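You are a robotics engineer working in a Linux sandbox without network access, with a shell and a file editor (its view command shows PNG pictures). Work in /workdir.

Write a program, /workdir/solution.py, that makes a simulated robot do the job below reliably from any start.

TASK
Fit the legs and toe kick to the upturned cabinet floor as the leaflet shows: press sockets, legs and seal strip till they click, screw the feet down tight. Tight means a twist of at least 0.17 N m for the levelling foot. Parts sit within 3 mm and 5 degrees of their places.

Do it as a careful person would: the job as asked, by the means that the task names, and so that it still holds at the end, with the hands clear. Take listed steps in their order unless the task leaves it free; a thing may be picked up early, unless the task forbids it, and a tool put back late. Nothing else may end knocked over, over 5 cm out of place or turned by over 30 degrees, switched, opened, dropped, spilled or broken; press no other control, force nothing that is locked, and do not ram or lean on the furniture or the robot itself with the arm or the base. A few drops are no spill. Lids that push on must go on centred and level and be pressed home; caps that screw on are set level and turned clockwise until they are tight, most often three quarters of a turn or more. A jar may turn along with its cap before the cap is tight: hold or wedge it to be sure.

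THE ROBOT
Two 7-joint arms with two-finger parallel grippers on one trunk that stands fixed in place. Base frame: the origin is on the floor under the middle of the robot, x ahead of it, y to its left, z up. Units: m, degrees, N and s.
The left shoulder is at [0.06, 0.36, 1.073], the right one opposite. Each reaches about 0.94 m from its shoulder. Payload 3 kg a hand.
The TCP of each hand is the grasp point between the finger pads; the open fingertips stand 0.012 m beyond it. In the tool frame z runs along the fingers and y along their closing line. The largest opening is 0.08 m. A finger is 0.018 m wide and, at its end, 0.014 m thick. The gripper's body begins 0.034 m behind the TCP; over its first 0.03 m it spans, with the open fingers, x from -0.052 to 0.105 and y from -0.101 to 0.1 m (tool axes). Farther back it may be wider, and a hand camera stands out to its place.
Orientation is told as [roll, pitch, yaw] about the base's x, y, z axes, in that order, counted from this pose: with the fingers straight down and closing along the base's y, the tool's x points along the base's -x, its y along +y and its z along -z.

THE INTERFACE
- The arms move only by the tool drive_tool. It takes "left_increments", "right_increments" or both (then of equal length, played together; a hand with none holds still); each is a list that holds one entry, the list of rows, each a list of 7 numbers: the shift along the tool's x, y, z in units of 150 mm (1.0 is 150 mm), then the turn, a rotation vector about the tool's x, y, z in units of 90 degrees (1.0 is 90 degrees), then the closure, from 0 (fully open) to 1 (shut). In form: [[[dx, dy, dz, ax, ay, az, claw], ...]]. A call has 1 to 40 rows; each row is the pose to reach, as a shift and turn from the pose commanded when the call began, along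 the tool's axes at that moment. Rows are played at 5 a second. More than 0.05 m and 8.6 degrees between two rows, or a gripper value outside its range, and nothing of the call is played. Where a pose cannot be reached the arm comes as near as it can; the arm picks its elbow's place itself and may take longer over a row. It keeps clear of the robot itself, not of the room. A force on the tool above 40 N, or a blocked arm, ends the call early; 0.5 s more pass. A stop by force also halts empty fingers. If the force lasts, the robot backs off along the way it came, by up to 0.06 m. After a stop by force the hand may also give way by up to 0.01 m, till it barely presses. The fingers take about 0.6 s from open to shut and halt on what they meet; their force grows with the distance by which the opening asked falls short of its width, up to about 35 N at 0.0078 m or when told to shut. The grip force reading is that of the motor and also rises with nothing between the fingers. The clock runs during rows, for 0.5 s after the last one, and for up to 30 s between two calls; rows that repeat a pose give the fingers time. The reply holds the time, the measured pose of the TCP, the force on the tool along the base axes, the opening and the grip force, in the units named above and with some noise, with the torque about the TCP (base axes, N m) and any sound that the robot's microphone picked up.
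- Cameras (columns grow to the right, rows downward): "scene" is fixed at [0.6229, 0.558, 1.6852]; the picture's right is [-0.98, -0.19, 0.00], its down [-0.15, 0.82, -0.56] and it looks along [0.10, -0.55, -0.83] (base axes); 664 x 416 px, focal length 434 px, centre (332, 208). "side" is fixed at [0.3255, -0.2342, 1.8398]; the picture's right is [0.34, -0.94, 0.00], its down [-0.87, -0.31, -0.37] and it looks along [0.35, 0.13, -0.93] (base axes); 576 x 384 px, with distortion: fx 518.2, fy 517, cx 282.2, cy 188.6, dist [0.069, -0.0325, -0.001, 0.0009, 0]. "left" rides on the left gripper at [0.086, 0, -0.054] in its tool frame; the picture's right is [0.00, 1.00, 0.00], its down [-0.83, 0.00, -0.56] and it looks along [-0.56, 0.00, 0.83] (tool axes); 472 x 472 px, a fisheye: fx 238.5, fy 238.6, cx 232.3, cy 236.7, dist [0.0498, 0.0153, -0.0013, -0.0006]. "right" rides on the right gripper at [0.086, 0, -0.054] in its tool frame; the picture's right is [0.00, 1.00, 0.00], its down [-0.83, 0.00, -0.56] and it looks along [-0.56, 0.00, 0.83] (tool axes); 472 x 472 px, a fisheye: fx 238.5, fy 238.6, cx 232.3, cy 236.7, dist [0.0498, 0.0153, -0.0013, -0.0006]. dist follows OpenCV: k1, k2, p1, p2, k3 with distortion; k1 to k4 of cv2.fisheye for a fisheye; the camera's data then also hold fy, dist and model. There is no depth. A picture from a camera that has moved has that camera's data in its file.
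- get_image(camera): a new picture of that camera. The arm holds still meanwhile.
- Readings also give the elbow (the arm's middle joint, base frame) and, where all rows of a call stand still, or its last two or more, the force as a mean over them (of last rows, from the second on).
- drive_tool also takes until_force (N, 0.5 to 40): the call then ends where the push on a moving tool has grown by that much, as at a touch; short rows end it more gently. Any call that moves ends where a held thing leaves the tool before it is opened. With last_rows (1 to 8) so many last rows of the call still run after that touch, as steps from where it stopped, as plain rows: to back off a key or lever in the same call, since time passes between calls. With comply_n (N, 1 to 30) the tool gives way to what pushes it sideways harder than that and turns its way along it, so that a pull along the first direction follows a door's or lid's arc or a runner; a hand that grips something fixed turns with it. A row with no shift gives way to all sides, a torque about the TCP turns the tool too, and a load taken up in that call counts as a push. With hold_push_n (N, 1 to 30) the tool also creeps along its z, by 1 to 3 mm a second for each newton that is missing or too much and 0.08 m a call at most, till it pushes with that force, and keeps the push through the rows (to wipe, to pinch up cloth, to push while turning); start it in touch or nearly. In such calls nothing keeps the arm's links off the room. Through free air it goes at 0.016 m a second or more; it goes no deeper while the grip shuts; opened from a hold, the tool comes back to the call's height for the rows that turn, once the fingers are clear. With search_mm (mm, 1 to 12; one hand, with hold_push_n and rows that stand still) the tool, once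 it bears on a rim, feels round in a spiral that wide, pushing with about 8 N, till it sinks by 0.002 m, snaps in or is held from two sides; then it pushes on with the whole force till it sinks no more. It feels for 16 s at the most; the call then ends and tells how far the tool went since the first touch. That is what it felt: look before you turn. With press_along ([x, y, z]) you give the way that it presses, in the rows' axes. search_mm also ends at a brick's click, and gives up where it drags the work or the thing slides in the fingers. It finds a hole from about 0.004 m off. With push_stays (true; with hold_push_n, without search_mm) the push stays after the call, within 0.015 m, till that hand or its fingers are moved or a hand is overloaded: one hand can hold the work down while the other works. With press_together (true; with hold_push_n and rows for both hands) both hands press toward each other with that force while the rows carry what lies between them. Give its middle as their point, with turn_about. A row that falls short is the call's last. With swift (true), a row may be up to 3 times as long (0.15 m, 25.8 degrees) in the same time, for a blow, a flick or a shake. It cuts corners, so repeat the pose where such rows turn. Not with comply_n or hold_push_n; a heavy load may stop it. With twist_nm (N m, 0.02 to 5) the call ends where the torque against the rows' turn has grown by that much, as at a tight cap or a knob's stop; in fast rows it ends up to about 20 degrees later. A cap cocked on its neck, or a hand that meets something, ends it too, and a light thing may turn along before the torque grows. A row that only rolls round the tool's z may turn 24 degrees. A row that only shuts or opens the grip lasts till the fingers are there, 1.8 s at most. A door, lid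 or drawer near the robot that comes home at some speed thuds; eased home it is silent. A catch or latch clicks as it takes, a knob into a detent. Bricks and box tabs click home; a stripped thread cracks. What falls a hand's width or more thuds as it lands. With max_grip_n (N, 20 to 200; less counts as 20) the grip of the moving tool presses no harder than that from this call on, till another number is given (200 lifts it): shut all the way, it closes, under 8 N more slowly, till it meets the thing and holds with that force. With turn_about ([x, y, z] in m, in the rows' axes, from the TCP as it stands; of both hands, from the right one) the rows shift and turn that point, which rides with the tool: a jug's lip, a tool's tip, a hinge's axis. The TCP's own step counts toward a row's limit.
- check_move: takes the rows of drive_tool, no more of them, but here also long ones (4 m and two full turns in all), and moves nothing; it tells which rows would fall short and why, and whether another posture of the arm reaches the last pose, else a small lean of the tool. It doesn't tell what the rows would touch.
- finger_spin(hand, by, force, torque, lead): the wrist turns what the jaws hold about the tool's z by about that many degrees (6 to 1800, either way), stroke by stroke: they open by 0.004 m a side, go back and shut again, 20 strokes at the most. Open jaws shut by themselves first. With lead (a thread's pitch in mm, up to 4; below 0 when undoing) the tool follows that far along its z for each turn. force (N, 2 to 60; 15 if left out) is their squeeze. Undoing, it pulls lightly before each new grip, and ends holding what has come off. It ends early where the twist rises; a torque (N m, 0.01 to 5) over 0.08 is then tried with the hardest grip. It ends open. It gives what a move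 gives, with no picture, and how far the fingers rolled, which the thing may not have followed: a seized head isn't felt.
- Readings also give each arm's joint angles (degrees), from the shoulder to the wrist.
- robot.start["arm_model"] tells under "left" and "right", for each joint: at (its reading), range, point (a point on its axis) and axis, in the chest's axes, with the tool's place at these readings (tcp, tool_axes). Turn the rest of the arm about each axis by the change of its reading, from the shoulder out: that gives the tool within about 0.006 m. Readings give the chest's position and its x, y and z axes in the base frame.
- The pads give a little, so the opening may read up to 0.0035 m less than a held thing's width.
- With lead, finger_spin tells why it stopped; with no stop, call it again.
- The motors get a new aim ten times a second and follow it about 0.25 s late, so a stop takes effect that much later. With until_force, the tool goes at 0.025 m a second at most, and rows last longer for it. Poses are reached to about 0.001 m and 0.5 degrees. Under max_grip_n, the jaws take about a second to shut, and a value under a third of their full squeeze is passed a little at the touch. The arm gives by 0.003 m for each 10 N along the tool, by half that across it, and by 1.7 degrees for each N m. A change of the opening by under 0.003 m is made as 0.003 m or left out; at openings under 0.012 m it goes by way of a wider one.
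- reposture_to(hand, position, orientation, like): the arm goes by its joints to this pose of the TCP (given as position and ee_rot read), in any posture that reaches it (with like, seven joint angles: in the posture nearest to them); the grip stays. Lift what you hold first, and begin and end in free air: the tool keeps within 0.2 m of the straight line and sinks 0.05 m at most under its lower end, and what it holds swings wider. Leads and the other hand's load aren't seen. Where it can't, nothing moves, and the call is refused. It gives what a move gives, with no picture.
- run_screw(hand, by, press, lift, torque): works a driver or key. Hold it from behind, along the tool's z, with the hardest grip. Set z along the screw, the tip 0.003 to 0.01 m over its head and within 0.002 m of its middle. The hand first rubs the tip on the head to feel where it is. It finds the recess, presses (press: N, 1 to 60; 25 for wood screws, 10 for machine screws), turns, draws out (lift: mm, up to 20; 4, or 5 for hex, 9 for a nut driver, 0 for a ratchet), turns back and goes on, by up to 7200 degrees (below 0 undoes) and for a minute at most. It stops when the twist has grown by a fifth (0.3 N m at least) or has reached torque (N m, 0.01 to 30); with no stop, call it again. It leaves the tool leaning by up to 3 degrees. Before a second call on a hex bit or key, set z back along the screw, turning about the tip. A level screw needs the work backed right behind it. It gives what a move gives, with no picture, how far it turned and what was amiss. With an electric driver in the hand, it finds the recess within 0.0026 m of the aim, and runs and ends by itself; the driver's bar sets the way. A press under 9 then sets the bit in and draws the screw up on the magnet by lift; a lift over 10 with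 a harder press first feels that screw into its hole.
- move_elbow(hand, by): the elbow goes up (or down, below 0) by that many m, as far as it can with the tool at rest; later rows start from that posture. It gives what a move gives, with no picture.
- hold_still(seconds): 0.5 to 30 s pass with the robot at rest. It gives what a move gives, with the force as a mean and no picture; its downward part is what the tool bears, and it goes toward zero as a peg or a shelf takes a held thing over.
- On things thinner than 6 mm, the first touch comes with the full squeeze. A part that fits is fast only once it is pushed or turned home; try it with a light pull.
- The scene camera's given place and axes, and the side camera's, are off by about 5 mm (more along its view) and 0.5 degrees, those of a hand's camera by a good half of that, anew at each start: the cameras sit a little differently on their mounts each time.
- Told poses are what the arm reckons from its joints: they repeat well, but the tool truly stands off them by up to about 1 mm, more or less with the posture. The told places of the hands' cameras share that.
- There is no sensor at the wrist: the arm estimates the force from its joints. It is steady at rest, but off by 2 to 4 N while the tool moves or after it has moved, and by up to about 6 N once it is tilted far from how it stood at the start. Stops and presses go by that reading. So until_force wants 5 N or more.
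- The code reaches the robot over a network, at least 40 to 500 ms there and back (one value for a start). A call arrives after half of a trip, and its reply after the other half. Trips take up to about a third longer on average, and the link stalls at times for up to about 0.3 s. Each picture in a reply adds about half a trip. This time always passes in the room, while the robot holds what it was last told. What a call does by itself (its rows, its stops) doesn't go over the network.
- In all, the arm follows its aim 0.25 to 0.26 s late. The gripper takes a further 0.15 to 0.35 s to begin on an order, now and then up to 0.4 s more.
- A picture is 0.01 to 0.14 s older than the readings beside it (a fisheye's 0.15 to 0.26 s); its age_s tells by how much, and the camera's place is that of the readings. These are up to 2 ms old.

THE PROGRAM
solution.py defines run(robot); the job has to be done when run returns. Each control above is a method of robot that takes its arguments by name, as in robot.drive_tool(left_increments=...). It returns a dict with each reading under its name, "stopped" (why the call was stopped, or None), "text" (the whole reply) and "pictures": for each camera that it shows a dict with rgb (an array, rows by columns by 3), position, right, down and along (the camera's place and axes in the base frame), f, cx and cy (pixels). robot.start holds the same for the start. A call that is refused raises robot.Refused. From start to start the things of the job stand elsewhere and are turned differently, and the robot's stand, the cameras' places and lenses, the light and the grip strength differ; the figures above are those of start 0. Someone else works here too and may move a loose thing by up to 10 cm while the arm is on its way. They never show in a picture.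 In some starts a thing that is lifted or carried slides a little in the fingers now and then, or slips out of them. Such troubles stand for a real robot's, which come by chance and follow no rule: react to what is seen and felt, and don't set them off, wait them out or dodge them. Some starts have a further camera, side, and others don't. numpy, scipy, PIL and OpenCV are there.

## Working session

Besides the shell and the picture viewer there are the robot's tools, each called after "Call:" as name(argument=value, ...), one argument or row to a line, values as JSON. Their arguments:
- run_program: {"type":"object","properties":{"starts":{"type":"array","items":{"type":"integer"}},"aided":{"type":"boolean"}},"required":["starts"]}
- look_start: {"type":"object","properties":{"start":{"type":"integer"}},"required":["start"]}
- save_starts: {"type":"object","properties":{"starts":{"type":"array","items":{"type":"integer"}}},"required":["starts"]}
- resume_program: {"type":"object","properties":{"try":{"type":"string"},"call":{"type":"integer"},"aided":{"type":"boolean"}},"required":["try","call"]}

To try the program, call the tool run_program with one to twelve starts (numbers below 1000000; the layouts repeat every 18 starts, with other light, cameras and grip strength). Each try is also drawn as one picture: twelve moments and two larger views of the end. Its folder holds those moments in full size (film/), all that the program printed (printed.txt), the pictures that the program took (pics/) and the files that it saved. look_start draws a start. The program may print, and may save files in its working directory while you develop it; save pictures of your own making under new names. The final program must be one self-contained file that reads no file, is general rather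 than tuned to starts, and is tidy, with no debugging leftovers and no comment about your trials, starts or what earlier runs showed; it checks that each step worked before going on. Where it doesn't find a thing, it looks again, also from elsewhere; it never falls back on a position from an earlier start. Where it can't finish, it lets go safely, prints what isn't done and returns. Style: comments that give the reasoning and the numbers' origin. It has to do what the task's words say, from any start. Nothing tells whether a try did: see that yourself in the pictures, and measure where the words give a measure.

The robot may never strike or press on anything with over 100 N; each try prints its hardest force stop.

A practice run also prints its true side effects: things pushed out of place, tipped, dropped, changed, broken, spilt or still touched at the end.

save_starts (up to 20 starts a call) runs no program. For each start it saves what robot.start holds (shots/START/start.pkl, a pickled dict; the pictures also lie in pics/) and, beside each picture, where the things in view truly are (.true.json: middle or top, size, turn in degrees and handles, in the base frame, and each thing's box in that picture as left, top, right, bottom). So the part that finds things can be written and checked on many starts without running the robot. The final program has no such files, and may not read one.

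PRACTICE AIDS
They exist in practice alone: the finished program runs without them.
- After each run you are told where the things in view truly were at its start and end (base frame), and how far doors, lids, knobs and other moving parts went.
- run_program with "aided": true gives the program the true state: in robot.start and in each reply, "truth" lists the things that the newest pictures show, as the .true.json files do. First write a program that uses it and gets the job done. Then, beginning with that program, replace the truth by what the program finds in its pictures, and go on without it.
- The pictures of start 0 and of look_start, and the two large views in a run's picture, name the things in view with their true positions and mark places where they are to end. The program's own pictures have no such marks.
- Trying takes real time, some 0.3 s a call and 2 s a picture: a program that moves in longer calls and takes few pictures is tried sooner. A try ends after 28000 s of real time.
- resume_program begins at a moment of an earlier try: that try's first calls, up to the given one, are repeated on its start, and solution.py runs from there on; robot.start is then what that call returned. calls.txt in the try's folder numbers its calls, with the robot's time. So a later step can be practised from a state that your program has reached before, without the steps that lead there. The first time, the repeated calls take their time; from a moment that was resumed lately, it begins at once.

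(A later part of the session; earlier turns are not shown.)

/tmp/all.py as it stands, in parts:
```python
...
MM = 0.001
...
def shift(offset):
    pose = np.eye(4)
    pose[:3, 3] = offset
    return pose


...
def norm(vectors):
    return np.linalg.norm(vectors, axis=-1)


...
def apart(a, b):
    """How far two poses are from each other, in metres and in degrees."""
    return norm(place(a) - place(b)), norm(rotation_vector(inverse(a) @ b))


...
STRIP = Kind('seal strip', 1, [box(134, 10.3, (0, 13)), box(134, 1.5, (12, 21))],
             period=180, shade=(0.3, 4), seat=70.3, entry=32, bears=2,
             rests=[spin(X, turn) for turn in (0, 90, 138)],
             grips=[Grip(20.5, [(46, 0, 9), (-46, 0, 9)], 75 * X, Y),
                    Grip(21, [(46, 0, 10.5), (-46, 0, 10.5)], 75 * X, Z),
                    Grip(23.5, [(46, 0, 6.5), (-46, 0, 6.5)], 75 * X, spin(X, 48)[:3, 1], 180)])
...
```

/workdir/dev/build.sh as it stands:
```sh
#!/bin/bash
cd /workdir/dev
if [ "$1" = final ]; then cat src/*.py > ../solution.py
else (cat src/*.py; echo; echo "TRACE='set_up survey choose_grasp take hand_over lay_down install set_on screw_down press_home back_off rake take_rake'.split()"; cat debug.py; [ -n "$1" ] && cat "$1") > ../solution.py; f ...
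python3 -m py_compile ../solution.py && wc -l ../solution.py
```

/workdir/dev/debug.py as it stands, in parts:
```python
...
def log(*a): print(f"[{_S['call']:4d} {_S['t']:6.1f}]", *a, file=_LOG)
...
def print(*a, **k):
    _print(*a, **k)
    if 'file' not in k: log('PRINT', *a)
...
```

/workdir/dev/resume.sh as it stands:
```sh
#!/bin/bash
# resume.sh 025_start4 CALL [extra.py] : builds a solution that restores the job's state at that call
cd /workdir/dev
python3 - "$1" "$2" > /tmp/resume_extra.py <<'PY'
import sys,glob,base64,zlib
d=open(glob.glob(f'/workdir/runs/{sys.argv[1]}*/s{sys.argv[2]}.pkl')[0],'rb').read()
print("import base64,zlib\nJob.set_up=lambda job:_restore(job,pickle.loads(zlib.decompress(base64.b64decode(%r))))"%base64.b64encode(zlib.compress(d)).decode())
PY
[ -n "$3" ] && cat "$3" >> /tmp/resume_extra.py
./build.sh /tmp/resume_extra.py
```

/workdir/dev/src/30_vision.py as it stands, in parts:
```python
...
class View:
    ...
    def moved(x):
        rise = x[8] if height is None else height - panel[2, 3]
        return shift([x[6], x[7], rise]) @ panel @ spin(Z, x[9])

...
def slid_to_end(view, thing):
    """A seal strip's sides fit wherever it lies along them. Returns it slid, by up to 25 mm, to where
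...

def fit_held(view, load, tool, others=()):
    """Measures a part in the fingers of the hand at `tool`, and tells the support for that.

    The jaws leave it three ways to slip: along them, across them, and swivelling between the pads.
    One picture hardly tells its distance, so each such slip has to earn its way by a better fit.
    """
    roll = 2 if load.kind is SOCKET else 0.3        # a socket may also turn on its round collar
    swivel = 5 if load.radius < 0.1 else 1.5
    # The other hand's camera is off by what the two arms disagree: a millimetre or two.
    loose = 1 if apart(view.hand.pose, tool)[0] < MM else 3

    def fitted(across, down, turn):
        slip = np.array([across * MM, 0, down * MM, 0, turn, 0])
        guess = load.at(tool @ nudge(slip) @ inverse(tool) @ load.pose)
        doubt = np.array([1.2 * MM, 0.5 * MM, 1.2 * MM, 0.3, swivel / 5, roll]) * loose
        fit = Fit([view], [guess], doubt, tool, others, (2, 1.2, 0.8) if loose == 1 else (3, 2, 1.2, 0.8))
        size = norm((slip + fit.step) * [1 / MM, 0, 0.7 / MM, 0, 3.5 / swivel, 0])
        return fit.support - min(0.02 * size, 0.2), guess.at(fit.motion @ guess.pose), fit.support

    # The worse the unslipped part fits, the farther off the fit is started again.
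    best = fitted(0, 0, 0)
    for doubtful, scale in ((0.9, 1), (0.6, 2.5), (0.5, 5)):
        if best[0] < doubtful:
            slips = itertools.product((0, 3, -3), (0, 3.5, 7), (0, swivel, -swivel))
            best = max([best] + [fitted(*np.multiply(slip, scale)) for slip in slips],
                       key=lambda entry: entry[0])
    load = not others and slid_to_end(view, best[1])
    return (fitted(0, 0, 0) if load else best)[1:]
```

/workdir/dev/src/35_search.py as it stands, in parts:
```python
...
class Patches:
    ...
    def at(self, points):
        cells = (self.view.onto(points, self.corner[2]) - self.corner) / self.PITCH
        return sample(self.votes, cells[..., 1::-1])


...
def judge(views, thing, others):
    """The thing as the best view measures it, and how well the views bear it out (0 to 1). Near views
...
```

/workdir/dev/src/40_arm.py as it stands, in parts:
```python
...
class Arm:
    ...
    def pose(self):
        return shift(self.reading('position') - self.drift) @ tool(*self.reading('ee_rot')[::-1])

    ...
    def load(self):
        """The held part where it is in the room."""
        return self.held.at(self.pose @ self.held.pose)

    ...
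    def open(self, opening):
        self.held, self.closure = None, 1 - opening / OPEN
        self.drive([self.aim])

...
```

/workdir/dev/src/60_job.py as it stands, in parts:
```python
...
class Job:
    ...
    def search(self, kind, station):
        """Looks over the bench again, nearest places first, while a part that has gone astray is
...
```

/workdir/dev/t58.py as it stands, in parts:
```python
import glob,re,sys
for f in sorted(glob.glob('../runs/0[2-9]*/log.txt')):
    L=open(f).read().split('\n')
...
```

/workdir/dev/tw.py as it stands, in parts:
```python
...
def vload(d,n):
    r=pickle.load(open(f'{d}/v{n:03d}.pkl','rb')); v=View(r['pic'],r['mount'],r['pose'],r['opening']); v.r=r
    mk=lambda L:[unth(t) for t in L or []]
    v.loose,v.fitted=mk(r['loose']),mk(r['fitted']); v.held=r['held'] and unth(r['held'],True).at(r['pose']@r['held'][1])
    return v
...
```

```bash
cd /workdir/dev; cat > t75.py <<'E'
from tw import *
import re,glob,inspect
src=inspect.getsource(fit_held) if False else None
code=open('src/30_vision.py').read(); code=code[code.index('def fit_held'):].replace('def fit_held','def fit_held2').replace(', (0.5, 5))',')')
import lib
exec(code,globals())
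for d in sorted(glob.glob('../runs/04[45]*')+glob.glob('../runs/050*')):
    for l in open(d+'/log.txt'):
        m=re.search(r'hold (\d+) (.*) moved.*sup ([\d.]+)',l)
        if m and float(m[3])<0.64:
            v=vload(d,int(m[1]))
            if not v.held or v.held.kind is STRIP: continue
            T=v.r['pose']
            a,sa=fit_held2(v,v.held,T); b,sb=fit_held(v,v.held,T)
            tr=[t for t in v.r['truth'] or [] if norm(np.array(t['centre'])-a.centre)<0.04 and t['name'].split()[-1] in a.kind.name+' board']
            e=lambda x:((np.array(tr[0]['centre'])-x.centre)@T[:3,:3]*1000).round(1) if tr else None
            print(d[8:],m[1],m[2],f'{sa:.2f} {sb:.2f} diff {apart(a.pose,b.pose)[0]*1000:.1f}',e(a),e(b))
E
timeout 550 python3 t75.py | head -50
```

```text
044_start46 49 leg 0.51 0.51 diff 0.0 [1.3 1.5 1.3] [1.3 1.5 1.3]
044_start52 49 toe kick 0.61 0.61 diff 0.0 [ 0.8 -0.8 -2.5] [ 0.8 -0.8 -2.5]
045_start57 67 foot 0.56 0.56 diff 0.0 [-1.5 -1.4  1.2] [-1.5 -1.4  1.2]
045_start59 67 foot 0.61 0.61 diff 0.0 [-0.5 -0.3  0.1] [-0.5 -0.3  0.1]
045_start60 52 leg 0.50 0.61 diff 8.7 [ 2.9 -0.1  5. ] [ 3.4 -1.2 -1.1]
045_start60 53 leg 0.55 0.55 diff 0.0 [4.1 1.  3.3] [4.1 1.  3.3]
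045_start60 54 leg 0.54 0.54 diff 0.0 [3.7 0.5 2.9] [3.7 0.5 2.9]
050_start74 78 toe kick 0.58 0.58 diff 0.0 [ 0.4 -1.5 -0.5] [ 0.4 -1.5 -0.5]
050_start75 100 toe kick 0.39 0.73 diff 32.2 [-30.7   0.9  -1.6] [-4.5 -0.2 16. ]
050_start75 167 foot 0.35 0.35 diff 0.0 [-1.2 -0.2 -6.8] [-1.2 -0.2 -6.8]
050_start75 173 foot 0.50 0.50 diff 0.0 [-0.2 -0.2  0.6] [-0.2 -0.2  0.6]
050_start77 82 foot 0.57 0.57 diff 0.0 [-0.8 -0.4  0.3] [-0.8 -0.4  0.3]
```

```bash
cd /workdir/dev; cat > t76.py <<'E'
# slid_to_end on the hover views of a loose strip, started from lengthwise errors
from tw import *
import re,glob
rng=np.random.default_rng(0)
n=0;res=[]
for d in sorted(glob.glob('../runs/04[45]*')+glob.glob('../runs/05[01]*')):
    L=open(d+'/log.txt').read().split('\n')
    for i,l in enumerate(L):
        if '> take Grasp' in l and 'seal strip' in l:
            m=next((re.search(r'look (\d+)',x) for x in L[i:i+60] if ' look ' in x),None)
            if not m: continue
            v=vload(d,int(m[1])); S=[t for t in v.loose if t.kind is STRIP]
            tr=[t for t in v.r['truth'] or [] if 'strip' in t['name']]
            if not S or not tr: continue
            s=S[0]; ax=s.pose[:3,0]; e0=(np.array(tr[0]['centre'])-s.centre)@ax
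            out=[]
            for off in (-22,-12,0,12,22):
                t=s.at(shift((e0+off*MM)*ax)@s.pose)
                a,sa=judge([v],t,[]); u=slid_to_end(v,t); b,sb=judge([v],u or t,[])
                E=lambda x:round((np.array(tr[0]['centre'])-x.centre)@ax*1000)
                out.append(f'{E(a):3d}/{E(b):3d}')
            print(d[8:],m[1],f'e0 {e0*1000:5.1f}',' '.join(out),f'{sa:.2f} {sb:.2f}')
E
timeout 550 python3 t76.py | head -60
```

```text
044_start43 79 e0  -0.0  22/  1  12/  1   1/  1  -6/ -6 -22/-22 0.00 0.00
044_start44 72 e0  -0.7  22/  0  12/  0   0/  0 -12/-12 -22/-22 0.00 0.00
044_start45 68 e0   0.4  22/  1  12/  1   1/  1 -12/-12 -22/-22 0.00 0.00
044_start46 73 e0   1.3  22/ 22  12/ 12  -2/ -2 -12/ -2 -22/ -2 0.00 0.99
044_start47 71 e0   0.1  18/  1  12/  1   1/  1 -12/-12 -22/-22 0.00 0.00
044_start48 77 e0   0.4  22/ 22   1/  1   1/  1 -12/  1 -22/  1 0.00 1.00
044_start49 79 e0  -0.4  22/  0  12/  0   0/  0  -7/ -7 -22/-22 0.00 0.00
044_start50 72 e0  -0.3  22/  0  12/  0   0/  0   0/  0 -22/-22 0.00 0.00
044_start51 68 e0  -0.7  22/  0  12/  0   0/  0 -12/-12 -22/-22 0.00 0.00
044_start52 66 e0  -0.5  22/  1  12/  1   1/  1 -12/-12 -22/-22 0.00 0.00
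044_start53 72 e0   0.8  22/  0  12/  0   0/  0 -12/-12 -22/-22 0.00 0.00
044_start58 72 e0  -0.8  22/  1  12/  1   1/  1 -12/-12 -22/-22 0.00 0.00
045_start54 69 e0   0.2  22/ 22   8/  8  -1/ -1 -15/ -1 -22/ -1 0.00 1.00
045_start55 71 e0  -0.2  22/  1  12/  1   1/  1  -7/ -7 -22/-22 0.00 0.00
045_start57 69 e0   0.8  22/ 22  12/ 12   0/  0 -12/  0 -22/  0 0.00 0.96
045_start59 69 e0   0.8  22/  1   1/  1   1/  1   0/  0 -22/-22 0.00 0.00
045_start61 67 e0  -1.8  22/  0  12/  0   0/  0 -12/-12 -22/-22 0.00 0.00
045_start62 78 e0  -0.6  22/  0   0/  0   0/  0 -12/-12 -22/-22 0.00 0.00
045_start63 72 e0  -0.1  22/  1  12/  1   1/  1 -12/-12 -22/-22 0.00 0.00
045_start64 69 e0   1.8  22/ 22  12/ 12   0/  0 -12/  0 -23/  0 0.94 0.97
045_start67 67 e0  -0.4  22/  1   1/  1   1/  1   1/  1 -22/-22 0.00 0.00
050_start65 93 e0  -0.3  22/  1  12/  1   1/  1 -12/-12 -22/-22 0.00 0.00
050_start65 97 e0   0.2  22/  1  12/  1   1/  1  -7/ -7 -22/-22 0.00 0.00
050_start65 102 e0   0.1  22/  0  12/  0   0/  0 -10/  0 -19/  0 0.83 1.00
050_start66 77 e0  -0.1  22/ 22  12/ 12  -1/ -1 -12/ -1 -23/ -1 0.96 1.00
050_start66 81 e0   3.5  22/ 22  12/ 12   4/  4 -12/  3 -12/  3 0.86 0.00
050_start66 85 e0  -0.7  22/ -1   8/ -1  -1/ -1 -12/ -1 -22/-22 0.00 0.00
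050_start66 89 e0   8.1  22/ 22  12/ 12  -1/ -1 -12/ -1 -22/ -1 0.00 1.00
050_start69 97 e0   0.1  22/  0  12/  0   0/  0 -12/-12 -22/-22 0.00 0.00
050_start69 101 e0   0.2  22/  0  12/  0   0/  0 -12/-12 -22/-22 0.00 0.00
050_start69 106 e0   1.0  22/  1  12/  1   1/  1  -7/ -7 -22/-22 0.00 0.00
050_start69 110 e0   1.0  22/  1   1/  1   1/  1 -12/-12 -22/-22 0.00 0.00
050_start70 83 e0  -0.8  22/  1   1/  1   1/  1 -12/-12 -22/-22 0.00 0.00
050_start70 87 e0  -0.8  22/  0  12/  0   0/  0  -9/ -9 -22/-22 0.00 0.00
050_start70 92 e0   8.3   7/  7   7/ -8  -1/-26 -15/-15 -17/-17 0.88 0.88
050_start70 96 e0   0.5  22/ 22   9/  9  -2/ -2  -8/  1 -22/  1 0.00 0.66
050_start71 80 e0   0.9  22/  0   0/  0   0/  0 -12/-12 -22/-22 0.00 0.00
050_start71 85 e0  -0.1  22/  1   1/  1   0/  0 -11/  1 -22/  1 0.00 0.60
050_start71 87 e0  -0.5  22/ 22   8/  8   0/  0 -13/-13 -22/-22 0.00 0.00
050_start71 91 e0   0.8  21/  0  12/  0   0/  0 -12/-12 -25/-25 0.88 0.88
050_start72 81 e0   0.5  22/ 22   8/  8   0/  0 -12/  0 -22/  0 0.00 0.86
050_start72 86 e0   0.9  22/  0  12/  0   0/  0  -8/ -8 -22/-22 0.00 0.00
050_start72 91 e0   0.9  18/  0  18/  0   0/  0  -5/  0 -11/  0 0.89 1.00
050_start72 95 e0   0.3  22/  0   4/  0   0/  0 -11/  0 -23/  0 0.86 0.94
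050_start73 134 e0   0.2  22/  0  12/  0   0/  0 -12/-12 -22/-22 0.00 0.00
050_start73 138 e0  -0.5  22/  0  12/  0   0/  0 -12/-12 -22/-22 0.00 0.00
050_start73 143 e0  -0.3  25/  0  12/  0   0/  0 -12/-12 -22/-22 0.00 0.00
050_start74 101 e0  -0.3  22/  0  12/  0   0/  0 -12/-12 -22/-22 0.00 0.00
050_start74 106 e0  -0.2  22/ -1  12/ -1  -1/ -1 -12/-12 -22/-22 0.00 0.00
050_start75 178 e0   0.7  22/ 22  12/ 12   1/  1 -12/  0 -22/  0 0.00 0.95
050_start77 84 e0  -0.6  22/ 22   7/  7  -1/ -1 -12/ -1 -22/ -1 0.00 0.86
050_start77 89 e0  -0.3  22/ 22  12/ 12   0/  0  -8/  0 -22/  0 0.00 0.96
050_start78 78 e0  -0.7  22/  0  12/  0   0/  0 -12/-12 -22/-22 0.00 0.00
051_start61 67 e0  -1.8  20/  0  14/  0   0/  0  -8/  0 -19/  0 0.84 1.00
051_start61 72 e0   0.1  22/ 22  12/ 12   0/  0 -12/  0 -22/  0 0.00 1.00
051_start61 79 e0   0.3  22/ -4  12/ -4  -4/ -4 -14/-14 -14/-14 0.94 0.94
051_start61 84 e0   2.7  18/  0   9/  0   0/  0 -12/  0 -22/  0 0.60 0.77
051_start61 94 e0  24.3  22/  0  12/  0   0/  0 -12/  0 -22/  0 0.00 0.88
051_start61 98 e0   0.3  22/  0  12/  0   0/  0  -5/  0 -15/  0 0.78 0.99
051_start61 105 e0   0.8  22/  0  12/  0   0/  0  -7/  0 -13/  0 0.83 0.92
```

```bash
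cd /workdir/dev; (echo "SALT=1"; cat roll.py) > /tmp/x.py; ./resume.sh 045_start61 661 /tmp/x.py
```

```text
2397 ../solution.py
```

Call:
resume_program(
  try="045_start61",
  call=661,
  aided=true,
)

```text
start 61: the program ran to its end; ended at 3902 s after 1014 calls; force stops 21, the hardest at 45 N; side effects: none; picture: runs/052_start61/film.png
truly, at the start (base frame, m): toe kick board middle [0.72, -0.403, 0.76], turned 1.0 degrees; leg socket middle [0.608, 0.094, 0.74], turned 176.0 degrees; leg socket middle [0.862, 0.374, 0.74], turned -59.0 degrees; leg socket middle [0.721, 0.099, 0.74], turned -88.0 degrees; leg socket middle [0.651, 0.319, 0.74], turned 153.0 degrees; cabinet leg middle [0.755, 0.205, 0.736], turned -135.0 degrees; cabinet leg middle [0.658, 0.185, 0.736], turned -17.0 degrees; cabinet leg middle [0.727, 0.321, 0.736], turned 83.0 degrees; cabinet leg middle [0.559, 0.224, 0.736], turned -3.0 degrees; levelling foot middle [0.537, -0.309, 0.736], turned 40.0 degrees; levelling foot middle [0.663, -0.292, 0.736], turned -3.0 degrees; levelling foot middle [0.731, -0.271, 0.736], turned 178.0 degrees; levelling foot middle [0.911, -0.276, 0.736], turned -113.0 degrees; floor seal strip middle [0.66, -0.476, 0.73], turned -176.0 degrees; cabinet floor panel middle [0.688, -0.085, 0.729], turned -90.0 degrees; door plank middle [0.655, 0.428, 0.732], turned 0.0 degrees
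truly, at the end (base frame, m): toe kick board middle [0.622, -0.092, 0.785], turned -97.0 degrees; leg socket middle [0.753, -0.204, 0.76], turned 83.0 degrees; leg socket middle [0.624, -0.189, 0.76], turned -96.0 degrees; leg socket middle [0.774, -0.015, 0.75], turned -6.0 degrees; leg socket middle [0.645, -0.001, 0.75], turned 84.0 degrees; cabinet leg middle [0.645, 0.001, 0.785], turned 69.0 degrees; cabinet leg middle [0.754, -0.202, 0.795], turned 54.0 degrees; cabinet leg middle [0.624, -0.188, 0.795], turned 54.0 degrees; cabinet leg middle [0.775, -0.014, 0.785], turned -36.0 degrees; levelling foot middle [0.775, -0.011, 0.826], turned -162.0 degrees; levelling foot middle [0.754, -0.2, 0.836], turned -174.0 degrees; levelling foot middle [0.646, 0.003, 0.826], turned -83.0 degrees; levelling foot middle [0.625, -0.186, 0.836], turned 6.0 degrees; floor seal strip middle [0.655, 0.165, 0.73], turned 134.0 degrees; door plank middle [0.655, 0.578, 0.732], turned 0.0 degrees; door plank middle [0.655, 0.503, 0.732], turned 0.0 degrees
Trouble: dropped on purpose.
Trouble: dropped on purpose.
Trouble: dropped on purpose.
Trouble: dropped on purpose.
Trouble: the seal strip is not where it was.
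Trouble: there is less room round the seal strip than it seemed.
Trouble: there is less room round the seal strip than it seemed.
Trouble: the right hand met something on its way to the seal strip.
Trouble: the seal strip is not where it was.
Trouble: the seal strip did not click.
Trouble: the seal strip has slid in the right hand.
Trouble: the seal strip is not where it was.
Trouble: the seal strip did not click.
Trouble: the seal strip did not click.
Trouble: the seal strip did not click.
Trouble: the seal strip did not click.
Trouble: the seal strip did not click.
Trouble: the seal strip did not click.
Trouble: the seal strip did not click.
Trouble: the seal strip did not click.
Trouble: the seal strip did not click.
Trouble: the seal strip did not click.
Trouble: the seal strip did not click.
Trouble: the seal strip did not click.
Trouble: the seal strip did not click.
Trouble: the seal strip did not click.
Trouble: the seal strip is not where it was.
Trouble: the seal strip is not where it was.
Trouble: the seal strip did not click.
Trouble: the seal strip did not click.
Trouble: the seal strip did not click.
Trouble: the seal strip did not click.
Trouble: the seal strip did not click.
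Trouble: the seal strip did not click.
Not done: seal strip.
```

```bash
cd /workdir/dev; W=190 ./B 052 661 1130 | head -120
```

```text
[ 661 0.0] found 
[ 661 0.0] < choose_grasp Grasp(right seal strip@[ 661.9 -476.5 731. ] g0 [ 615.96 -479.48 734.5 ] lean [0. 0.] yaw 3.8 cost 11) 0.8s 
[ 670 1200.0] look 68 right HELD r seal strip err(tool) [ 0. -0.8 0.9] tilt 0 vs 0 yaw -0
[ 670 1200.0] hold 68 seal strip moved [0. 0. 0.1] 0.1 sup 0.99
[ 670 1200.0] BELIEF o 20.0 tilt 0 g0 [0]
[ 670 1200.0] UPRIGHT AGAIN [0]
[ 677 1209.9] DROP
[ 677 1209.9] PRINT Trouble: dropped on purpose.
[ 688 1223.3] found seal strip@[ 698.4 -420.6 731. ] 0.96
[ 688 1223.3] found 
[ 688 1223.3] < choose_grasp Grasp(right seal strip@[ 698.4 -420.6 731. ] g0 [ 652.41 -418.38 734.5 ] lean [0. 0.] yaw -2.7 cost 12) 0.1s 
[ 697 1266.6] look 73 right HELD r seal strip err(tool) [-1.1 -0.8 0.5] tilt 0 vs 0 yaw -0
[ 697 1266.6] hold 73 seal strip moved [-0.4 -0.1 -0.6] 0.0 sup 0.99
[ 697 1266.6] BELIEF o 20.0 tilt 0 g0 [0]
[ 697 1266.6] UPRIGHT AGAIN [0]
[ 704 1276.3] DROP
[ 704 1276.3] PRINT Trouble: dropped on purpose.
[ 715 1291.1] found seal strip@[ 700.2 -414.6 731. ] 0.95
[ 715 1291.1] found 
[ 715 1291.1] < choose_grasp Grasp(right seal strip@[ 700.2 -414.6 731. ] g0 [ 654.61 -408.76 734.5 ] lean [0. 0.] yaw -7.2 cost 12) 0.1s 
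[ 724 1334.2] look 78 right HELD r seal strip err(tool) [-1. -0.5 0.3] tilt 0 vs 0 yaw 0
[ 724 1334.2] hold 78 seal strip moved [-0.6 0.1 -0.9] 0.0 sup 0.99
[ 724 1334.2] BELIEF o 20.0 tilt 0 g0 [0]
[ 724 1334.2] UPRIGHT AGAIN [0]
[ 730 1342.8] DROP
[ 730 1342.8] PRINT Trouble: dropped on purpose.
[ 741 1355.6] found seal strip@[ 703.7 -462.2 731. ] 0.91
[ 741 1355.6] found 
[ 741 1355.6] < choose_grasp Grasp(right seal strip@[ 703.7 -462.2 731. ] g0 [ 658.1 -468.11 734.5 ] lean [0. 0.] yaw 7.4 cost 11) 0.1s 
[ 750 1396.4] look 83 right HELD r seal strip err(tool) [-0.1 -0.5 0.9] tilt 0 vs 0 yaw -0
[ 750 1396.4] hold 83 seal strip moved [-0.4 0.3 -0.3] 0.1 sup 0.99
[ 750 1396.4] BELIEF o 20.0 tilt 0 g0 [0]
[ 750 1396.4] UPRIGHT AGAIN [0]
[ 757 1406.2] DROP
[ 757 1406.2] PRINT Trouble: dropped on purpose.
[ 768 1419.2] found seal strip138@[ 714.3 -445.5 729.3] 0.86
[ 768 1419.2] found 
[ 768 1419.2] < choose_grasp Grasp(right seal strip138@[ 714.3 -445.5 729.3] g2 [ 757. -428.22 737.86] lean [-5.44 -2.53] yaw 24.9 cost 52) 6.7s 
[ 771 1453.3] PRINT Trouble: the seal strip is not where it was.
[ 782 1466.4] found 
[ 795 1514.0] found seal strip90@[ 664.7 -223.4 730.8] 0.68
[ 795 1514.0] found seal strip138@[ 714.1 -439.5 729.3] 0.89
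[ 795 1514.0] < choose_grasp Grasp(left seal strip90@[ 664.7 -223.4 730.8] g1 AWKWARD [ 535.25 -215.17 744.22] lean [10.25 -8.14] yaw -14.6 cost 54) 60.4s 
[ 802 1557.3] PRINT Trouble: there is less room round the seal strip than it seemed.
[ 804 1559.8] found 
[ 804 1559.8] < choose_grasp Grasp(right seal strip90@[ 671.9 -225.6 730.8] g1 AWKWARD [ 681.33 -231.66 747.51] lean [15.62 2. ] yaw 166.7 cost 61) 80.4s 
[ 814 1607.1] PRINT Trouble: there is less room round the seal strip than it seemed.
[ 816 1609.7] found 
[ 816 1609.7] < choose_grasp Grasp(right seal strip90@[ 671.3 -222.6 730.8] g1 AWKWARD [ 688.54 -229.81 747.02] lean [14.64 -2.43] yaw 166.2 cost 63) 85.6s 
[ 821 1647.3] PRINT Trouble: the right hand met something on its way to the seal strip.
[ 837 1669.0] found 
[ 847 1711.1] found 
[ 862 1762.7] found seal strip141@[ 707.2 -417.8 745.8] 0.71
[ 862 1762.7] found seal strip90@[ 665.5 -223.6 730.8] 0.68 | seal strip138@[ 715.7 -444.2 729.3] 0.90
[ 862 1762.7] < choose_grasp Grasp(right seal strip141@[ 707.2 -417.8 745.8] g2 [ 668.25 -442.55 750.06] lean [-7.74 -4.39] yaw 29.6 cost 56) 6.9s 
[ 869 1804.0] PRINT Trouble: the seal strip is not where it was.
[ 880 1817.4] found 
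[ 893 1864.5] found 
[ 904 1908.5] found 
[ 919 1962.3] found 
[ 928 2003.2] found 
[ 940 2049.0] found 
[ 940 2049.0] found seal strip138@[ 718.1 -443.6 729.3] 0.89 | seal strip90@[ 665.2 -223.2 730.8] 0.68 | seal strip138@[ 712.5 -444.2 729.3] 0.83
[ 940 2049.0] < choose_grasp Grasp(right seal strip138@[ 718.1 -443.6 729.3] g2 [ 677.24 -464.88 737.86] lean [-5.45 -2.5 ] yaw 24.6 cost 61) 6.9s 
[ 951 2096.3] look 126 right HELD r seal strip err(tool) [-0.9 0.1 0.2] tilt 132 vs 138 yaw 0
[ 951 2096.3] hold 126 seal strip moved [-0.2 0.4 -3.3] 0.1 sup 0.97
[ 951 2096.3] BELIEF o 21.3 tilt 6 g0 [132]
[ 956 2102.7] look 127 right HELD r seal strip err(tool) [-0.1 3.1 8.7] tilt 126 vs 0 yaw -0
[ 956 2102.7] hold 127 seal strip moved [-0.2 0.1 1.4] 2.0 sup 0.94
[ 956 2102.7] BELIEF o 21.1 tilt 2 g0 [126]
[ 959 2105.3] look 128 right HELD r seal strip err(tool) [ 0.4 3. 14.9] tilt 125 vs 0 yaw -0
[ 959 2105.3] hold 128 seal strip moved [0.1 0.2 8.5] 8.3 sup 0.80
[ 959 2105.3] BELIEF o 21.1 tilt 8 g0 [125]
[ 961 2107.5] look 129 right HELD r seal strip err(tool) [ 2. 2.3 13.7] tilt 125 vs 0 yaw -0
[ 961 2107.5] hold 129 seal strip moved [7.3 0.2 7.1] 8.4 sup 0.65
[ 961 2107.5] BELIEF o 21.1 tilt 9 g0 [125]
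[ 966 2130.2] < set_on [ 604.97 -128.99 824.92] lean [18.84 0.02] yaw 90.0 2.9s z 864.8
[ 972 2138.8] PRINT Trouble: the seal strip did not click.
[ 976 2142.8] look 130 right HELD r seal strip err(tool) [-4.5 -3.7 14.6] tilt 128 vs 1 yaw 0
[ 976 2142.8] hold 130 seal strip moved [3.2 1.5 0.7] 0.4 sup 0.63
[ 976 2142.8] hold 130 seal strip moved [10.6 0.3 2.5] 0.2 sup 0.56
[ 976 2142.8] BELIEF o 9.5 tilt 90 g1 [128]
[ 976 2142.8] PRINT Trouble: the seal strip has slid in the right hand.
[ 977 2145.5] > lay_down right None
[ 977 2145.5] < choose_grasp Grasp(left seal strip90@[656.7 164.9 730.8] g1 [610.73 164.91 734.55] lean [0. 0.] yaw 0.0 cost 24) 8.3s 
[ 985 2169.2] < lay_down None 8.7s 
[ 985 2169.2] found 
[ 985 2169.2] < choose_grasp Grasp(left seal strip90@[656.7 164.9 730.8] g1 [610.73 164.91 734.55] lean [0. 0.] yaw 0.0 cost 24) 8.0s 
[ 993 2189.9] PRINT Trouble: the seal strip is not where it was.
[1003 2201.6] found 
[1016 2249.0] found 
[1027 2292.4] found 
[1041 2343.8] found 
[1050 2384.7] found 
[1062 2415.8] found 
[1062 2415.8] found seal strip138@[669.9 156.8 729.3] 0.77 | seal strip138@[668.9 157.6 729.3] 0.96 | seal strip@[668.8 157.1 731. ] 0.63 | seal strip90@[ 665.8 -223.9 730.8] 0.68
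[1062 2415.8] < choose_grasp Grasp(left seal strip138@[668.9 157.6 729.3] g2 [714.88 155.32 737.86] lean [-6. -0.01] yaw 0.1 cost 54) 19.0s 
[1074 2465.8] look 151 left HELD l seal strip err(tool) [-0.4 0.6 0. ] tilt 138 vs 138 yaw 0
[1074 2465.8] hold 151 seal strip moved [ 0. 0.3 -0.4] 0.2 sup 0.78
[1074 2465.8] hold 151 seal strip moved [ 0.2 1.6 -0.3] 0.9 sup 0.76
[1074 2465.8] BELIEF o 22.0 tilt 138 g2 [138]
[1074 2465.8] > hand_over left [639.8 -16.96 918.34] lean [-66.05 0. ] yaw 179.8 Grasp(right seal strip66@[685.8 -25.6 918.5] g0 [731.81 -27.53 919.79] lean [66.05 0. ] yaw -179.5 cost
[1092 2493.1] look 152 right HELD l seal strip err(tool) [-0.2 -1.1 0.6] tilt 66 vs 66 yaw -0
[1092 2493.1] hold 152 seal strip moved [-0.2 -0.2 2.1] 0.4 sup 0.78
[1092 2493.1] hold 152 seal strip moved [-0.4 2.5 -0.1] 0.4 sup 0.72
[1092 2493.1] BELIEF o 22.0 tilt 66 g2 [66]
[1107 2515.0] look 153 right HELD r seal strip err(tool) [-0. 0.6 1.4] tilt 65 vs 66 yaw 0
[1107 2515.0] hold 153 seal strip moved [0.3 0.1 0.8] 0.2 sup 0.96
[1107 2515.0] BELIEF o 20.0 tilt 66 g0 [65]
[1114 2524.5] look 154 right HELD r seal strip err(tool) [ 0.5 -0.5 0.8] tilt 1 vs 0 yaw 0
[1114 2524.5] hold 154 seal strip moved [ 0.3 -0. -0.8] 0.0 sup 1.00
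[1114 2524.5] BELIEF o 20.0 tilt 0 g0 [1]
[1117 2545.1] < set_on [ 603.97 -131.17 821.7 ] lean [-0.19 -0. ] yaw 90.1 0.6s z 863.0
[1123 2553.7] PRINT Trouble: the seal strip did not click.
[1126 2556.7] look 155 right HELD r seal strip err(tool) [ 0.1 -0.4 8. ] tilt 10 vs 0 yaw -0
[1126 2556.7] hold 155 seal strip moved [15.2 -0.1 2. ] 8.2 sup 0.69
[1126 2556.7] BELIEF o 20.2 tilt 8 g0 [10]
[1128 2558.8] look 156 right HELD r seal strip err(tool) [-14.7 -0. 5.3] tilt 3 vs 0 yaw -0
[1128 2558.8] hold 156 seal strip moved [-15. 0.4 3.6] 0.9 sup 0.93
[1128 2558.8] BELIEF o 20.2 tilt 1 g0 [3]
```

View /workdir/runs/052_start61/film.png

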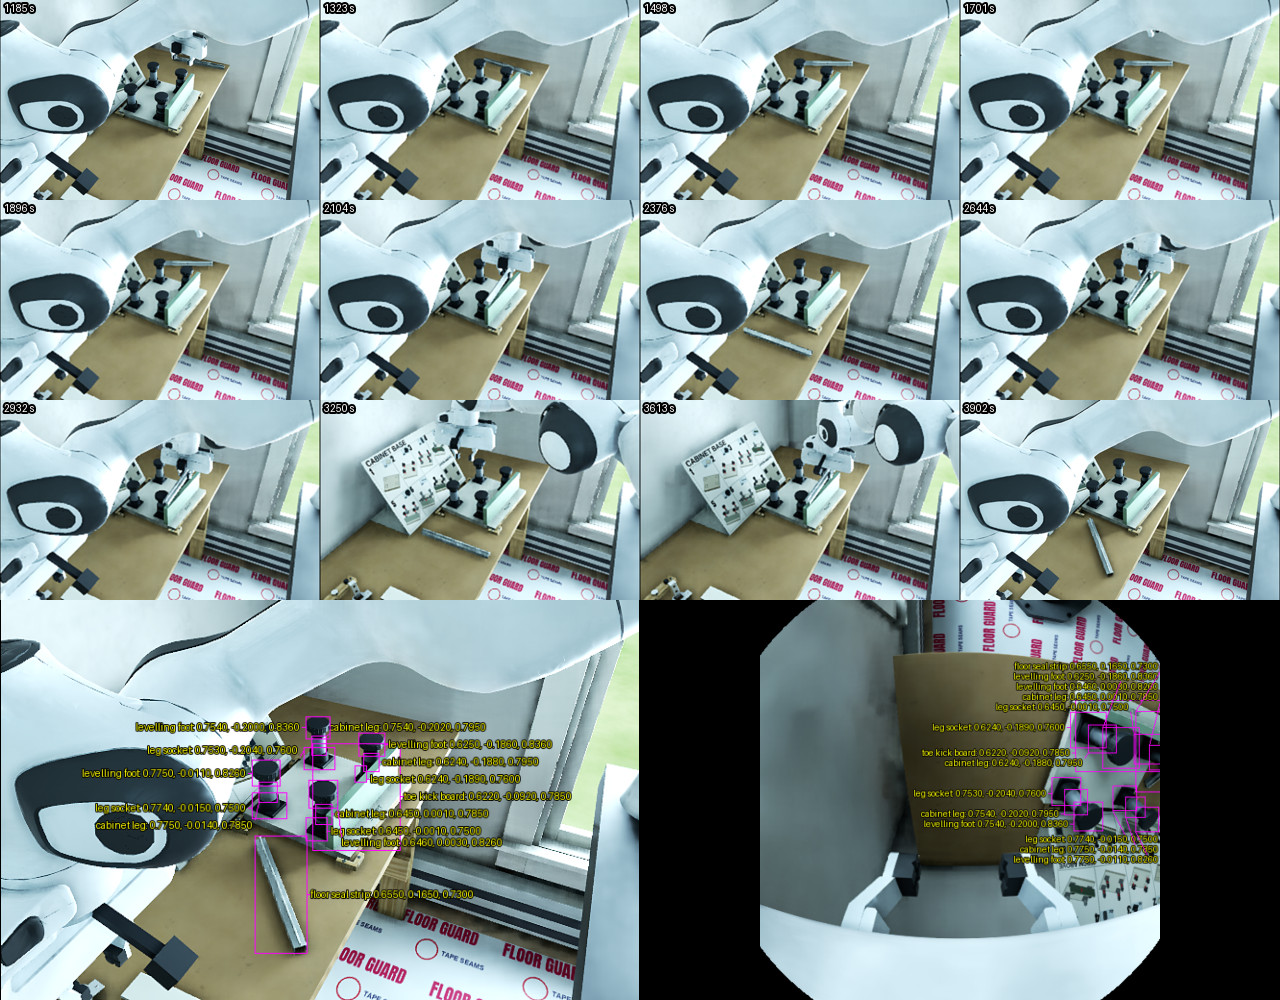

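```bash
cd /workdir/dev; python3 - <<'E'
import pickle,glob
last=None
for f in sorted(glob.glob('../runs/052*/v*.pkl'))[:75]:
    r=pickle.load(open(f,'rb')); t=[(x['centre'],x['yaw']) for x in r['truth'] or [] if 'panel' in x['name']]
    s=[(x['centre'],x['yaw'],x['tilt']) for x in r['truth'] or [] if 'strip' in x['name']]
    if (t,s)!=last: print(f[-8:],r['call'],t,s)
    last=(t,s)
E
W=230 ./C 052 814 826 | cut -c1-260
```

```text
v067.pkl 665 [] [([0.66, -0.476, 0.73], -176.0, 0)]
v068.pkl 670 [] [([0.66, -0.446, 0.766], -176.0, 0)]
v069.pkl 682 [] [([0.698, -0.421, 0.73], 177.0, 0)]
v073.pkl 697 [] [([0.699, -0.421, 0.767], 177.0, 0)]
v074.pkl 709 [] [([0.7, -0.415, 0.73], 173.0, 0)]
v078.pkl 724 [] [([0.701, -0.415, 0.767], 173.0, 0)]
v079.pkl 735 [] [([0.704, -0.463, 0.73], -173.0, 0)]
v083.pkl 750 [] [([0.703, -0.445, 0.766], -173.0, 0)]
v084.pkl 762 [] [([0.712, -0.439, 0.729], -155.0, 138)]
v091.pkl 787 [([0.675, -0.101, 0.736], -96.0)] [([0.712, -0.439, 0.729], -155.0, 138)]
v100.pkl 840 [] [([0.712, -0.439, 0.729], -155.0, 138)]
v103.pkl 854 [([0.675, -0.101, 0.736], -96.0)] [([0.712, -0.439, 0.729], -155.0, 138)]
v106.pkl 869 [] [([0.712, -0.439, 0.729], -155.0, 138)]
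v110.pkl 885 [([0.675, -0.101, 0.736], -96.0)] [([0.712, -0.439, 0.729], -155.0, 138)]
v113.pkl 896 [] [([0.712, -0.439, 0.729], -155.0, 138)]
v116.pkl 911 [([0.675, -0.101, 0.736], -96.0)] [([0.712, -0.439, 0.729], -155.0, 138)]
v119.pkl 922 [] [([0.712, -0.439, 0.729], -155.0, 138)]
v122.pkl 932 [([0.675, -0.101, 0.736], -96.0)] [([0.712, -0.439, 0.729], -155.0, 138)]
v123.pkl 936 [] [([0.712, -0.439, 0.729], -155.0, 138)]
v126.pkl 951 [] [([0.717, -0.444, 0.765], -155.0, 132)]
v127.pkl 956 [([0.676, -0.101, 0.736], -96.0)] [([0.601, -0.085, 0.857], -90.0, 126)]
v128.pkl 959 [([0.676, -0.101, 0.736], -96.0)] [([0.601, -0.085, 0.849], -90.0, 125)]
v130.pkl 976 [([0.676, -0.101, 0.736], -96.0)] [([0.607, -0.076, 0.853], -89.0, 128)]
v131.pkl 993 [([0.676, -0.101, 0.736], -96.0)] [([0.67, 0.158, 0.729], 180.0, 138)]
v132.pkl 997 [] [([0.67, 0.158, 0.729], 180.0, 138)]
v135.pkl 1008 [([0.676, -0.101, 0.736], -96.0)] [([0.67, 0.158, 0.729], 180.0, 138)]
v139.pkl 1023 [] [([0.67, 0.158, 0.729], 180.0, 138)]
v141.pkl 1033 [([0.676, -0.101, 0.736], -96.0)] [([0.67, 0.158, 0.729], 180.0, 138)]
[ 814 1607.1] look 95 right 
[ 814 1607.1] PRINT Trouble: there is less room round the seal strip than it seemed.
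[ 814 1607.1] > back_off
[ 815 1608.5] . r 1 [ 683.2 -247.7 875.6] [-14.8, -5.4, 167.4] F [-0.4, -0.1, -0.3] T [0.1, -0.06, -0.07] o 0.0409 0.1 J [ -4 30 12 108 14 43 -171] Ey -0.36 sw 6 
[ 816 1609.7] . r 3 [ 684.6 -261.7 922.9] [-14.8, -5.4, 167.4] F [-0.7, 0.5, -0.7] T [-0.09, 0.09, 0.11] o 0.0409 0.0 J [ -6 25 12 108 14 49 -170] Ey -0.36 sw 5 
[ 816 1609.7] ADVANCE seal strip None
[ 816 1609.7] found 
[ 816 1609.7] > choose_grasp list function None
[ 816 1609.7] > choose_grasp list function
[ 816 1609.7] > choose_grasp list method
[ 816 1609.7] < choose_grasp Grasp(right seal strip90@[ 671.3 -222.6 730.8] g1 AWKWARD [ 688.54 -229.81 747.02] lean [14.64 -2.43] yaw 166.2 cost 63) 85.6s 
[ 816 1609.7] > take Grasp(right seal strip90@[ 671.3 -222.6 730.8] g1 AWKWARD [ 688.54 -229.81 747.02] lean [14.64 -2.43] yaw 166.2 cost 63)
[ 817 1641.7] . r 6 [ 685.8 -245.3 875.1] [-14.8, -1.3, 166.4] F [0.3, 0.8, 1.1] T [0.02, 0.08, 0.06] o 0.031 0.1 J [ -2 29 11 111 15 37 -171] Ey -0.35 sw 5 
[ 818 1641.7] look 96 right 
[ 819 1643.8] . r 6 [ 685.9 -241.7 790.6] [-14.8, -1.3, 166.4] F [0.7, -0.1, 0.7] T [0.03, 0.15, -0.01] o 0.031 0.0 J [ -2 39 12 109 14 29 -172] Ey -0.35 sw 8 
[ 820 1646.3] . r 10 {'until_force': 7} [ 688. -232.8 758.8] [-14.8, -1.3, 166.4] F [0.1, 0.2, 1.5] T [-0.07, 0.05, -0.03] o 0.031 0.1 J [ -2 44 12 107 13 26 -171] Ey -0.35 sw 8 STOP  10 (right hand): touch
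[ 821 1647.3] . r 3 {'until_force': 7} [ 687.5 -233. 758.8] [-14.8, -1.3, 166.4] F [0.2, 0.1, 1.1] T [-0.05, 0.11, 0.02] o 0.031 0.0 J [ -2 44 12 107 13 26 -171] Ey -0.35 sw 9 STOP  2 (right hand): touch
[ 821 1647.3] PRINT Trouble: the right hand met something on its way to the seal strip.
[ 821 1647.3] > back_off
[ 822 1648.3] . r 1 [ 687.3 -232.8 758.8] [-14.8, -1.3, 166.4] F [0.1, 0.3, 0.5] T [-0.07, 0.12, 0.02] o 0.0409 0.1 J [ -2 44 12 107 13 26 -171] Ey -0.35 sw 9 
[ 823 1649.5] . r 3 [ 685.1 -246.1 806.9] [-14.8, -1.1, 166.3] F [1.3, 0.2, 0.9] T [-0.03, 0.1, -0.11] o 0.0409 0.0 J [ -4 37 13 110 13 30 -171] Ey -0.36 sw 8 
[ 823 1649.5] ADVANCE seal strip None
[ 823 1649.5] > survey right [685.81 -85.64 738.5 ] lean [0. 0.] yaw -179.9 tuple
[ 824 1651.4] . r 6 [ 675. -228.4 880.6] [-7.8, -8.5, 133.0] F [0.2, -0.3, -0.9] T [0.09, 0.09, -0.03] o 0.0409 0.0 J [ 5 27 6 111 14 40 -133] Ey -0.33 sw 3 
[ 825 1653.3] . r 6 [ 663.1 -205.2 901.4] [2.5, -8.3, 92.8] F [-0.3, 0.8, 0.3] T [-0.1, 0.15, -0.09] o 0.0409 0.2 J [ 16 25 -4 110 14 47 -90] Ey -0.31 sw -2 
[ 826 1655.0] . r 6 [ 651.9 -184.9 944.8] [7.6, -0.3, 52.8] F [-0.3, -1.2, 0.7] T [0.06, 0.12, 0.01] o 0.0409 0.0 J [ 24 22 -10 107 12 56 -45] Ey -0.29 sw -4 
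```

```bash
cd /workdir/dev; python3 - <<'E'
import pickle,glob
for d in ('045_start61','051_start61','052_start61'):
  last=None
  for f in sorted(glob.glob(f'../runs/{d}/v*.pkl'))[:110]:
    r=pickle.load(open(f,'rb')); t=[(x['centre'],x['yaw']) for x in r['truth'] or [] if 'panel' in x['name'] or 'kick' in x['name'] and r['call']>500]
    if t and t!=last: print(d,f[-8:],r['call'],t); last=t
E
W=230 ./C 052 661 790 | grep -v "ADVANCE\|choose\|survey" | awk '/STOP|F \[-?[0-9][0-9]\.|, -?[0-9][0-9]\.[0-9](, -?[0-9.]*)?\] T|DROP/' | cut -c1-230 | head -20
```

```text
045_start61 v001.pkl 7 [([0.688, -0.085, 0.729], -90.0)]
045_start61 v030.pkl 152 [([0.687, -0.086, 0.729], -90.0)]
045_start61 v033.pkl 187 [([0.687, -0.084, 0.729], -90.0)]
045_start61 v050.pkl 347 [([0.687, -0.085, 0.729], -90.0)]
045_start61 v058.pkl 505 [([0.63, -0.085, 0.778], -90.0), ([0.687, -0.085, 0.729], -90.0)]
045_start61 v063.pkl 588 [([0.63, -0.085, 0.778], -90.0)]
045_start61 v065.pkl 599 [([0.63, -0.085, 0.778], -90.0), ([0.687, -0.085, 0.729], -90.0)]
045_start61 v066.pkl 661 [([0.629, -0.086, 0.778], -90.0), ([0.687, -0.086, 0.729], -90.0)]
045_start61 v067.pkl 665 [([0.629, -0.086, 0.778], -90.0)]
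045_start61 v069.pkl 676 [([0.629, -0.086, 0.778], -90.0), ([0.687, -0.086, 0.729], -90.0)]
051_start61 v067.pkl 665 [([0.629, -0.086, 0.778], -90.0)]
051_start61 v069.pkl 682 [([0.616, -0.088, 0.785], -97.0)]
051_start61 v074.pkl 703 [([0.616, -0.088, 0.785], -97.0), ([0.674, -0.098, 0.736], -97.0)]
051_start61 v076.pkl 723 [([0.616, -0.088, 0.785], -97.0)]
051_start61 v086.pkl 776 [([0.616, -0.088, 0.785], -97.0), ([0.674, -0.098, 0.736], -97.0)]
051_start61 v094.pkl 822 [([0.616, -0.088, 0.785], -97.0)]
051_start61 v096.pkl 838 [([0.616, -0.088, 0.785], -97.0), ([0.674, -0.098, 0.736], -97.0)]
051_start61 v103.pkl 897 [([0.616, -0.09, 0.785], -97.0), ([0.674, -0.099, 0.736], -97.0)]
051_start61 v105.pkl 919 [([0.617, -0.09, 0.785], -97.0), ([0.674, -0.099, 0.736], -97.0)]
052_start61 v067.pkl 665 [([0.629, -0.086, 0.778], -90.0)]
052_start61 v069.pkl 682 [([0.615, -0.09, 0.785], -97.0)]
052_start61 v074.pkl 709 [([0.618, -0.092, 0.785], -96.0)]
052_start61 v091.pkl 787 [([0.618, -0.092, 0.785], -96.0), ([0.675, -0.101, 0.736], -96.0)]
052_start61 v100.pkl 840 [([0.618, -0.092, 0.785], -96.0)]
052_start61 v103.pkl 854 [([0.618, -0.092, 0.785], -96.0), ([0.675, -0.101, 0.736], -96.0)]
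052_start61 v106.pkl 869 [([0.618, -0.092, 0.785], -96.0)]
052_start61 v110.pkl 885 [([0.618, -0.092, 0.785], -96.0), ([0.675, -0.101, 0.736], -96.0)]
052_start61 v113.pkl 896 [([0.618, -0.092, 0.785], -96.0)]
052_start61 v116.pkl 911 [([0.618, -0.092, 0.785], -96.0), ([0.675, -0.101, 0.736], -96.0)]
052_start61 v119.pkl 922 [([0.618, -0.092, 0.785], -96.0)]
052_start61 v122.pkl 932 [([0.618, -0.092, 0.785], -96.0), ([0.675, -0.101, 0.736], -96.0)]
052_start61 v123.pkl 936 [([0.618, -0.092, 0.785], -96.0)]
052_start61 v127.pkl 956 [([0.618, -0.092, 0.785], -96.0), ([0.676, -0.101, 0.736], -96.0)]
052_start61 v130.pkl 976 [([0.618, -0.092, 0.784], -97.0), ([0.676, -0.101, 0.736], -96.0)]
052_start61 v132.pkl 997 [([0.618, -0.092, 0.784], -97.0)]
052_start61 v135.pkl 1008 [([0.618, -0.092, 0.784], -97.0), ([0.676, -0.101, 0.736], -96.0)]
052_start61 v139.pkl 1023 [([0.618, -0.092, 0.784], -97.0)]
052_start61 v141.pkl 1033 [([0.618, -0.092, 0.784], -97.0), ([0.676, -0.101, 0.736], -96.0)]
052_start61 v144.pkl 1044 [([0.618, -0.092, 0.784], -97.0)]
052_start61 v150.pkl 1069 [([0.618, -0.092, 0.784], -97.0), ([0.676, -0.101, 0.736], -96.0)]
052_start61 v155.pkl 1126 [([0.619, -0.091, 0.785], -96.0), ([0.676, -0.101, 0.736], -96.0)]
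052_start61 v158.pkl 1150 [([0.619, -0.091, 0.785], -96.0)]
052_start61 v159.pkl 1155 [([0.619, -0.091, 0.785], -96.0), ([0.676, -0.101, 0.736], -96.0)]
052_start61 v160.pkl 1160 [([0.619, -0.092, 0.785], -96.0), ([0.676, -0.101, 0.736], -96.0)]
052_start61 v161.pkl 1172 [([0.619, -0.091, 0.785], -96.0), ([0.676, -0.101, 0.736], -96.0)]
052_start61 v163.pkl 1194 [([0.619, -0.091, 0.785], -96.0)]
052_start61 v164.pkl 1199 [([0.619, -0.091, 0.785], -96.0), ([0.676, -0.101, 0.736], -96.0)]
052_start61 v166.pkl 1216 [([0.619, -0.091, 0.785], -96.0), ([0.677, -0.101, 0.736], -96.0)]
052_start61 v168.pkl 1238 [([0.62, -0.091, 0.785], -96.0)]
052_start61 v169.pkl 1243 [([0.62, -0.091, 0.785], -96.0), ([0.677, -0.101, 0.736], -96.0)]
052_start61 v172.pkl 1279 [([0.62, -0.091, 0.785], -96.0)]
052_start61 v173.pkl 1284 [([0.62, -0.091, 0.785], -96.0), ([0.677, -0.101, 0.736], -96.0)]
052_start61 v175.pkl 1301 [([0.621, -0.091, 0.785], -96.0), ([0.678, -0.101, 0.736], -96.0)]
[ 677 1209.9] DROP
[ 704 1276.3] DROP
[ 730 1342.8] DROP
[ 757 1406.2] DROP
```

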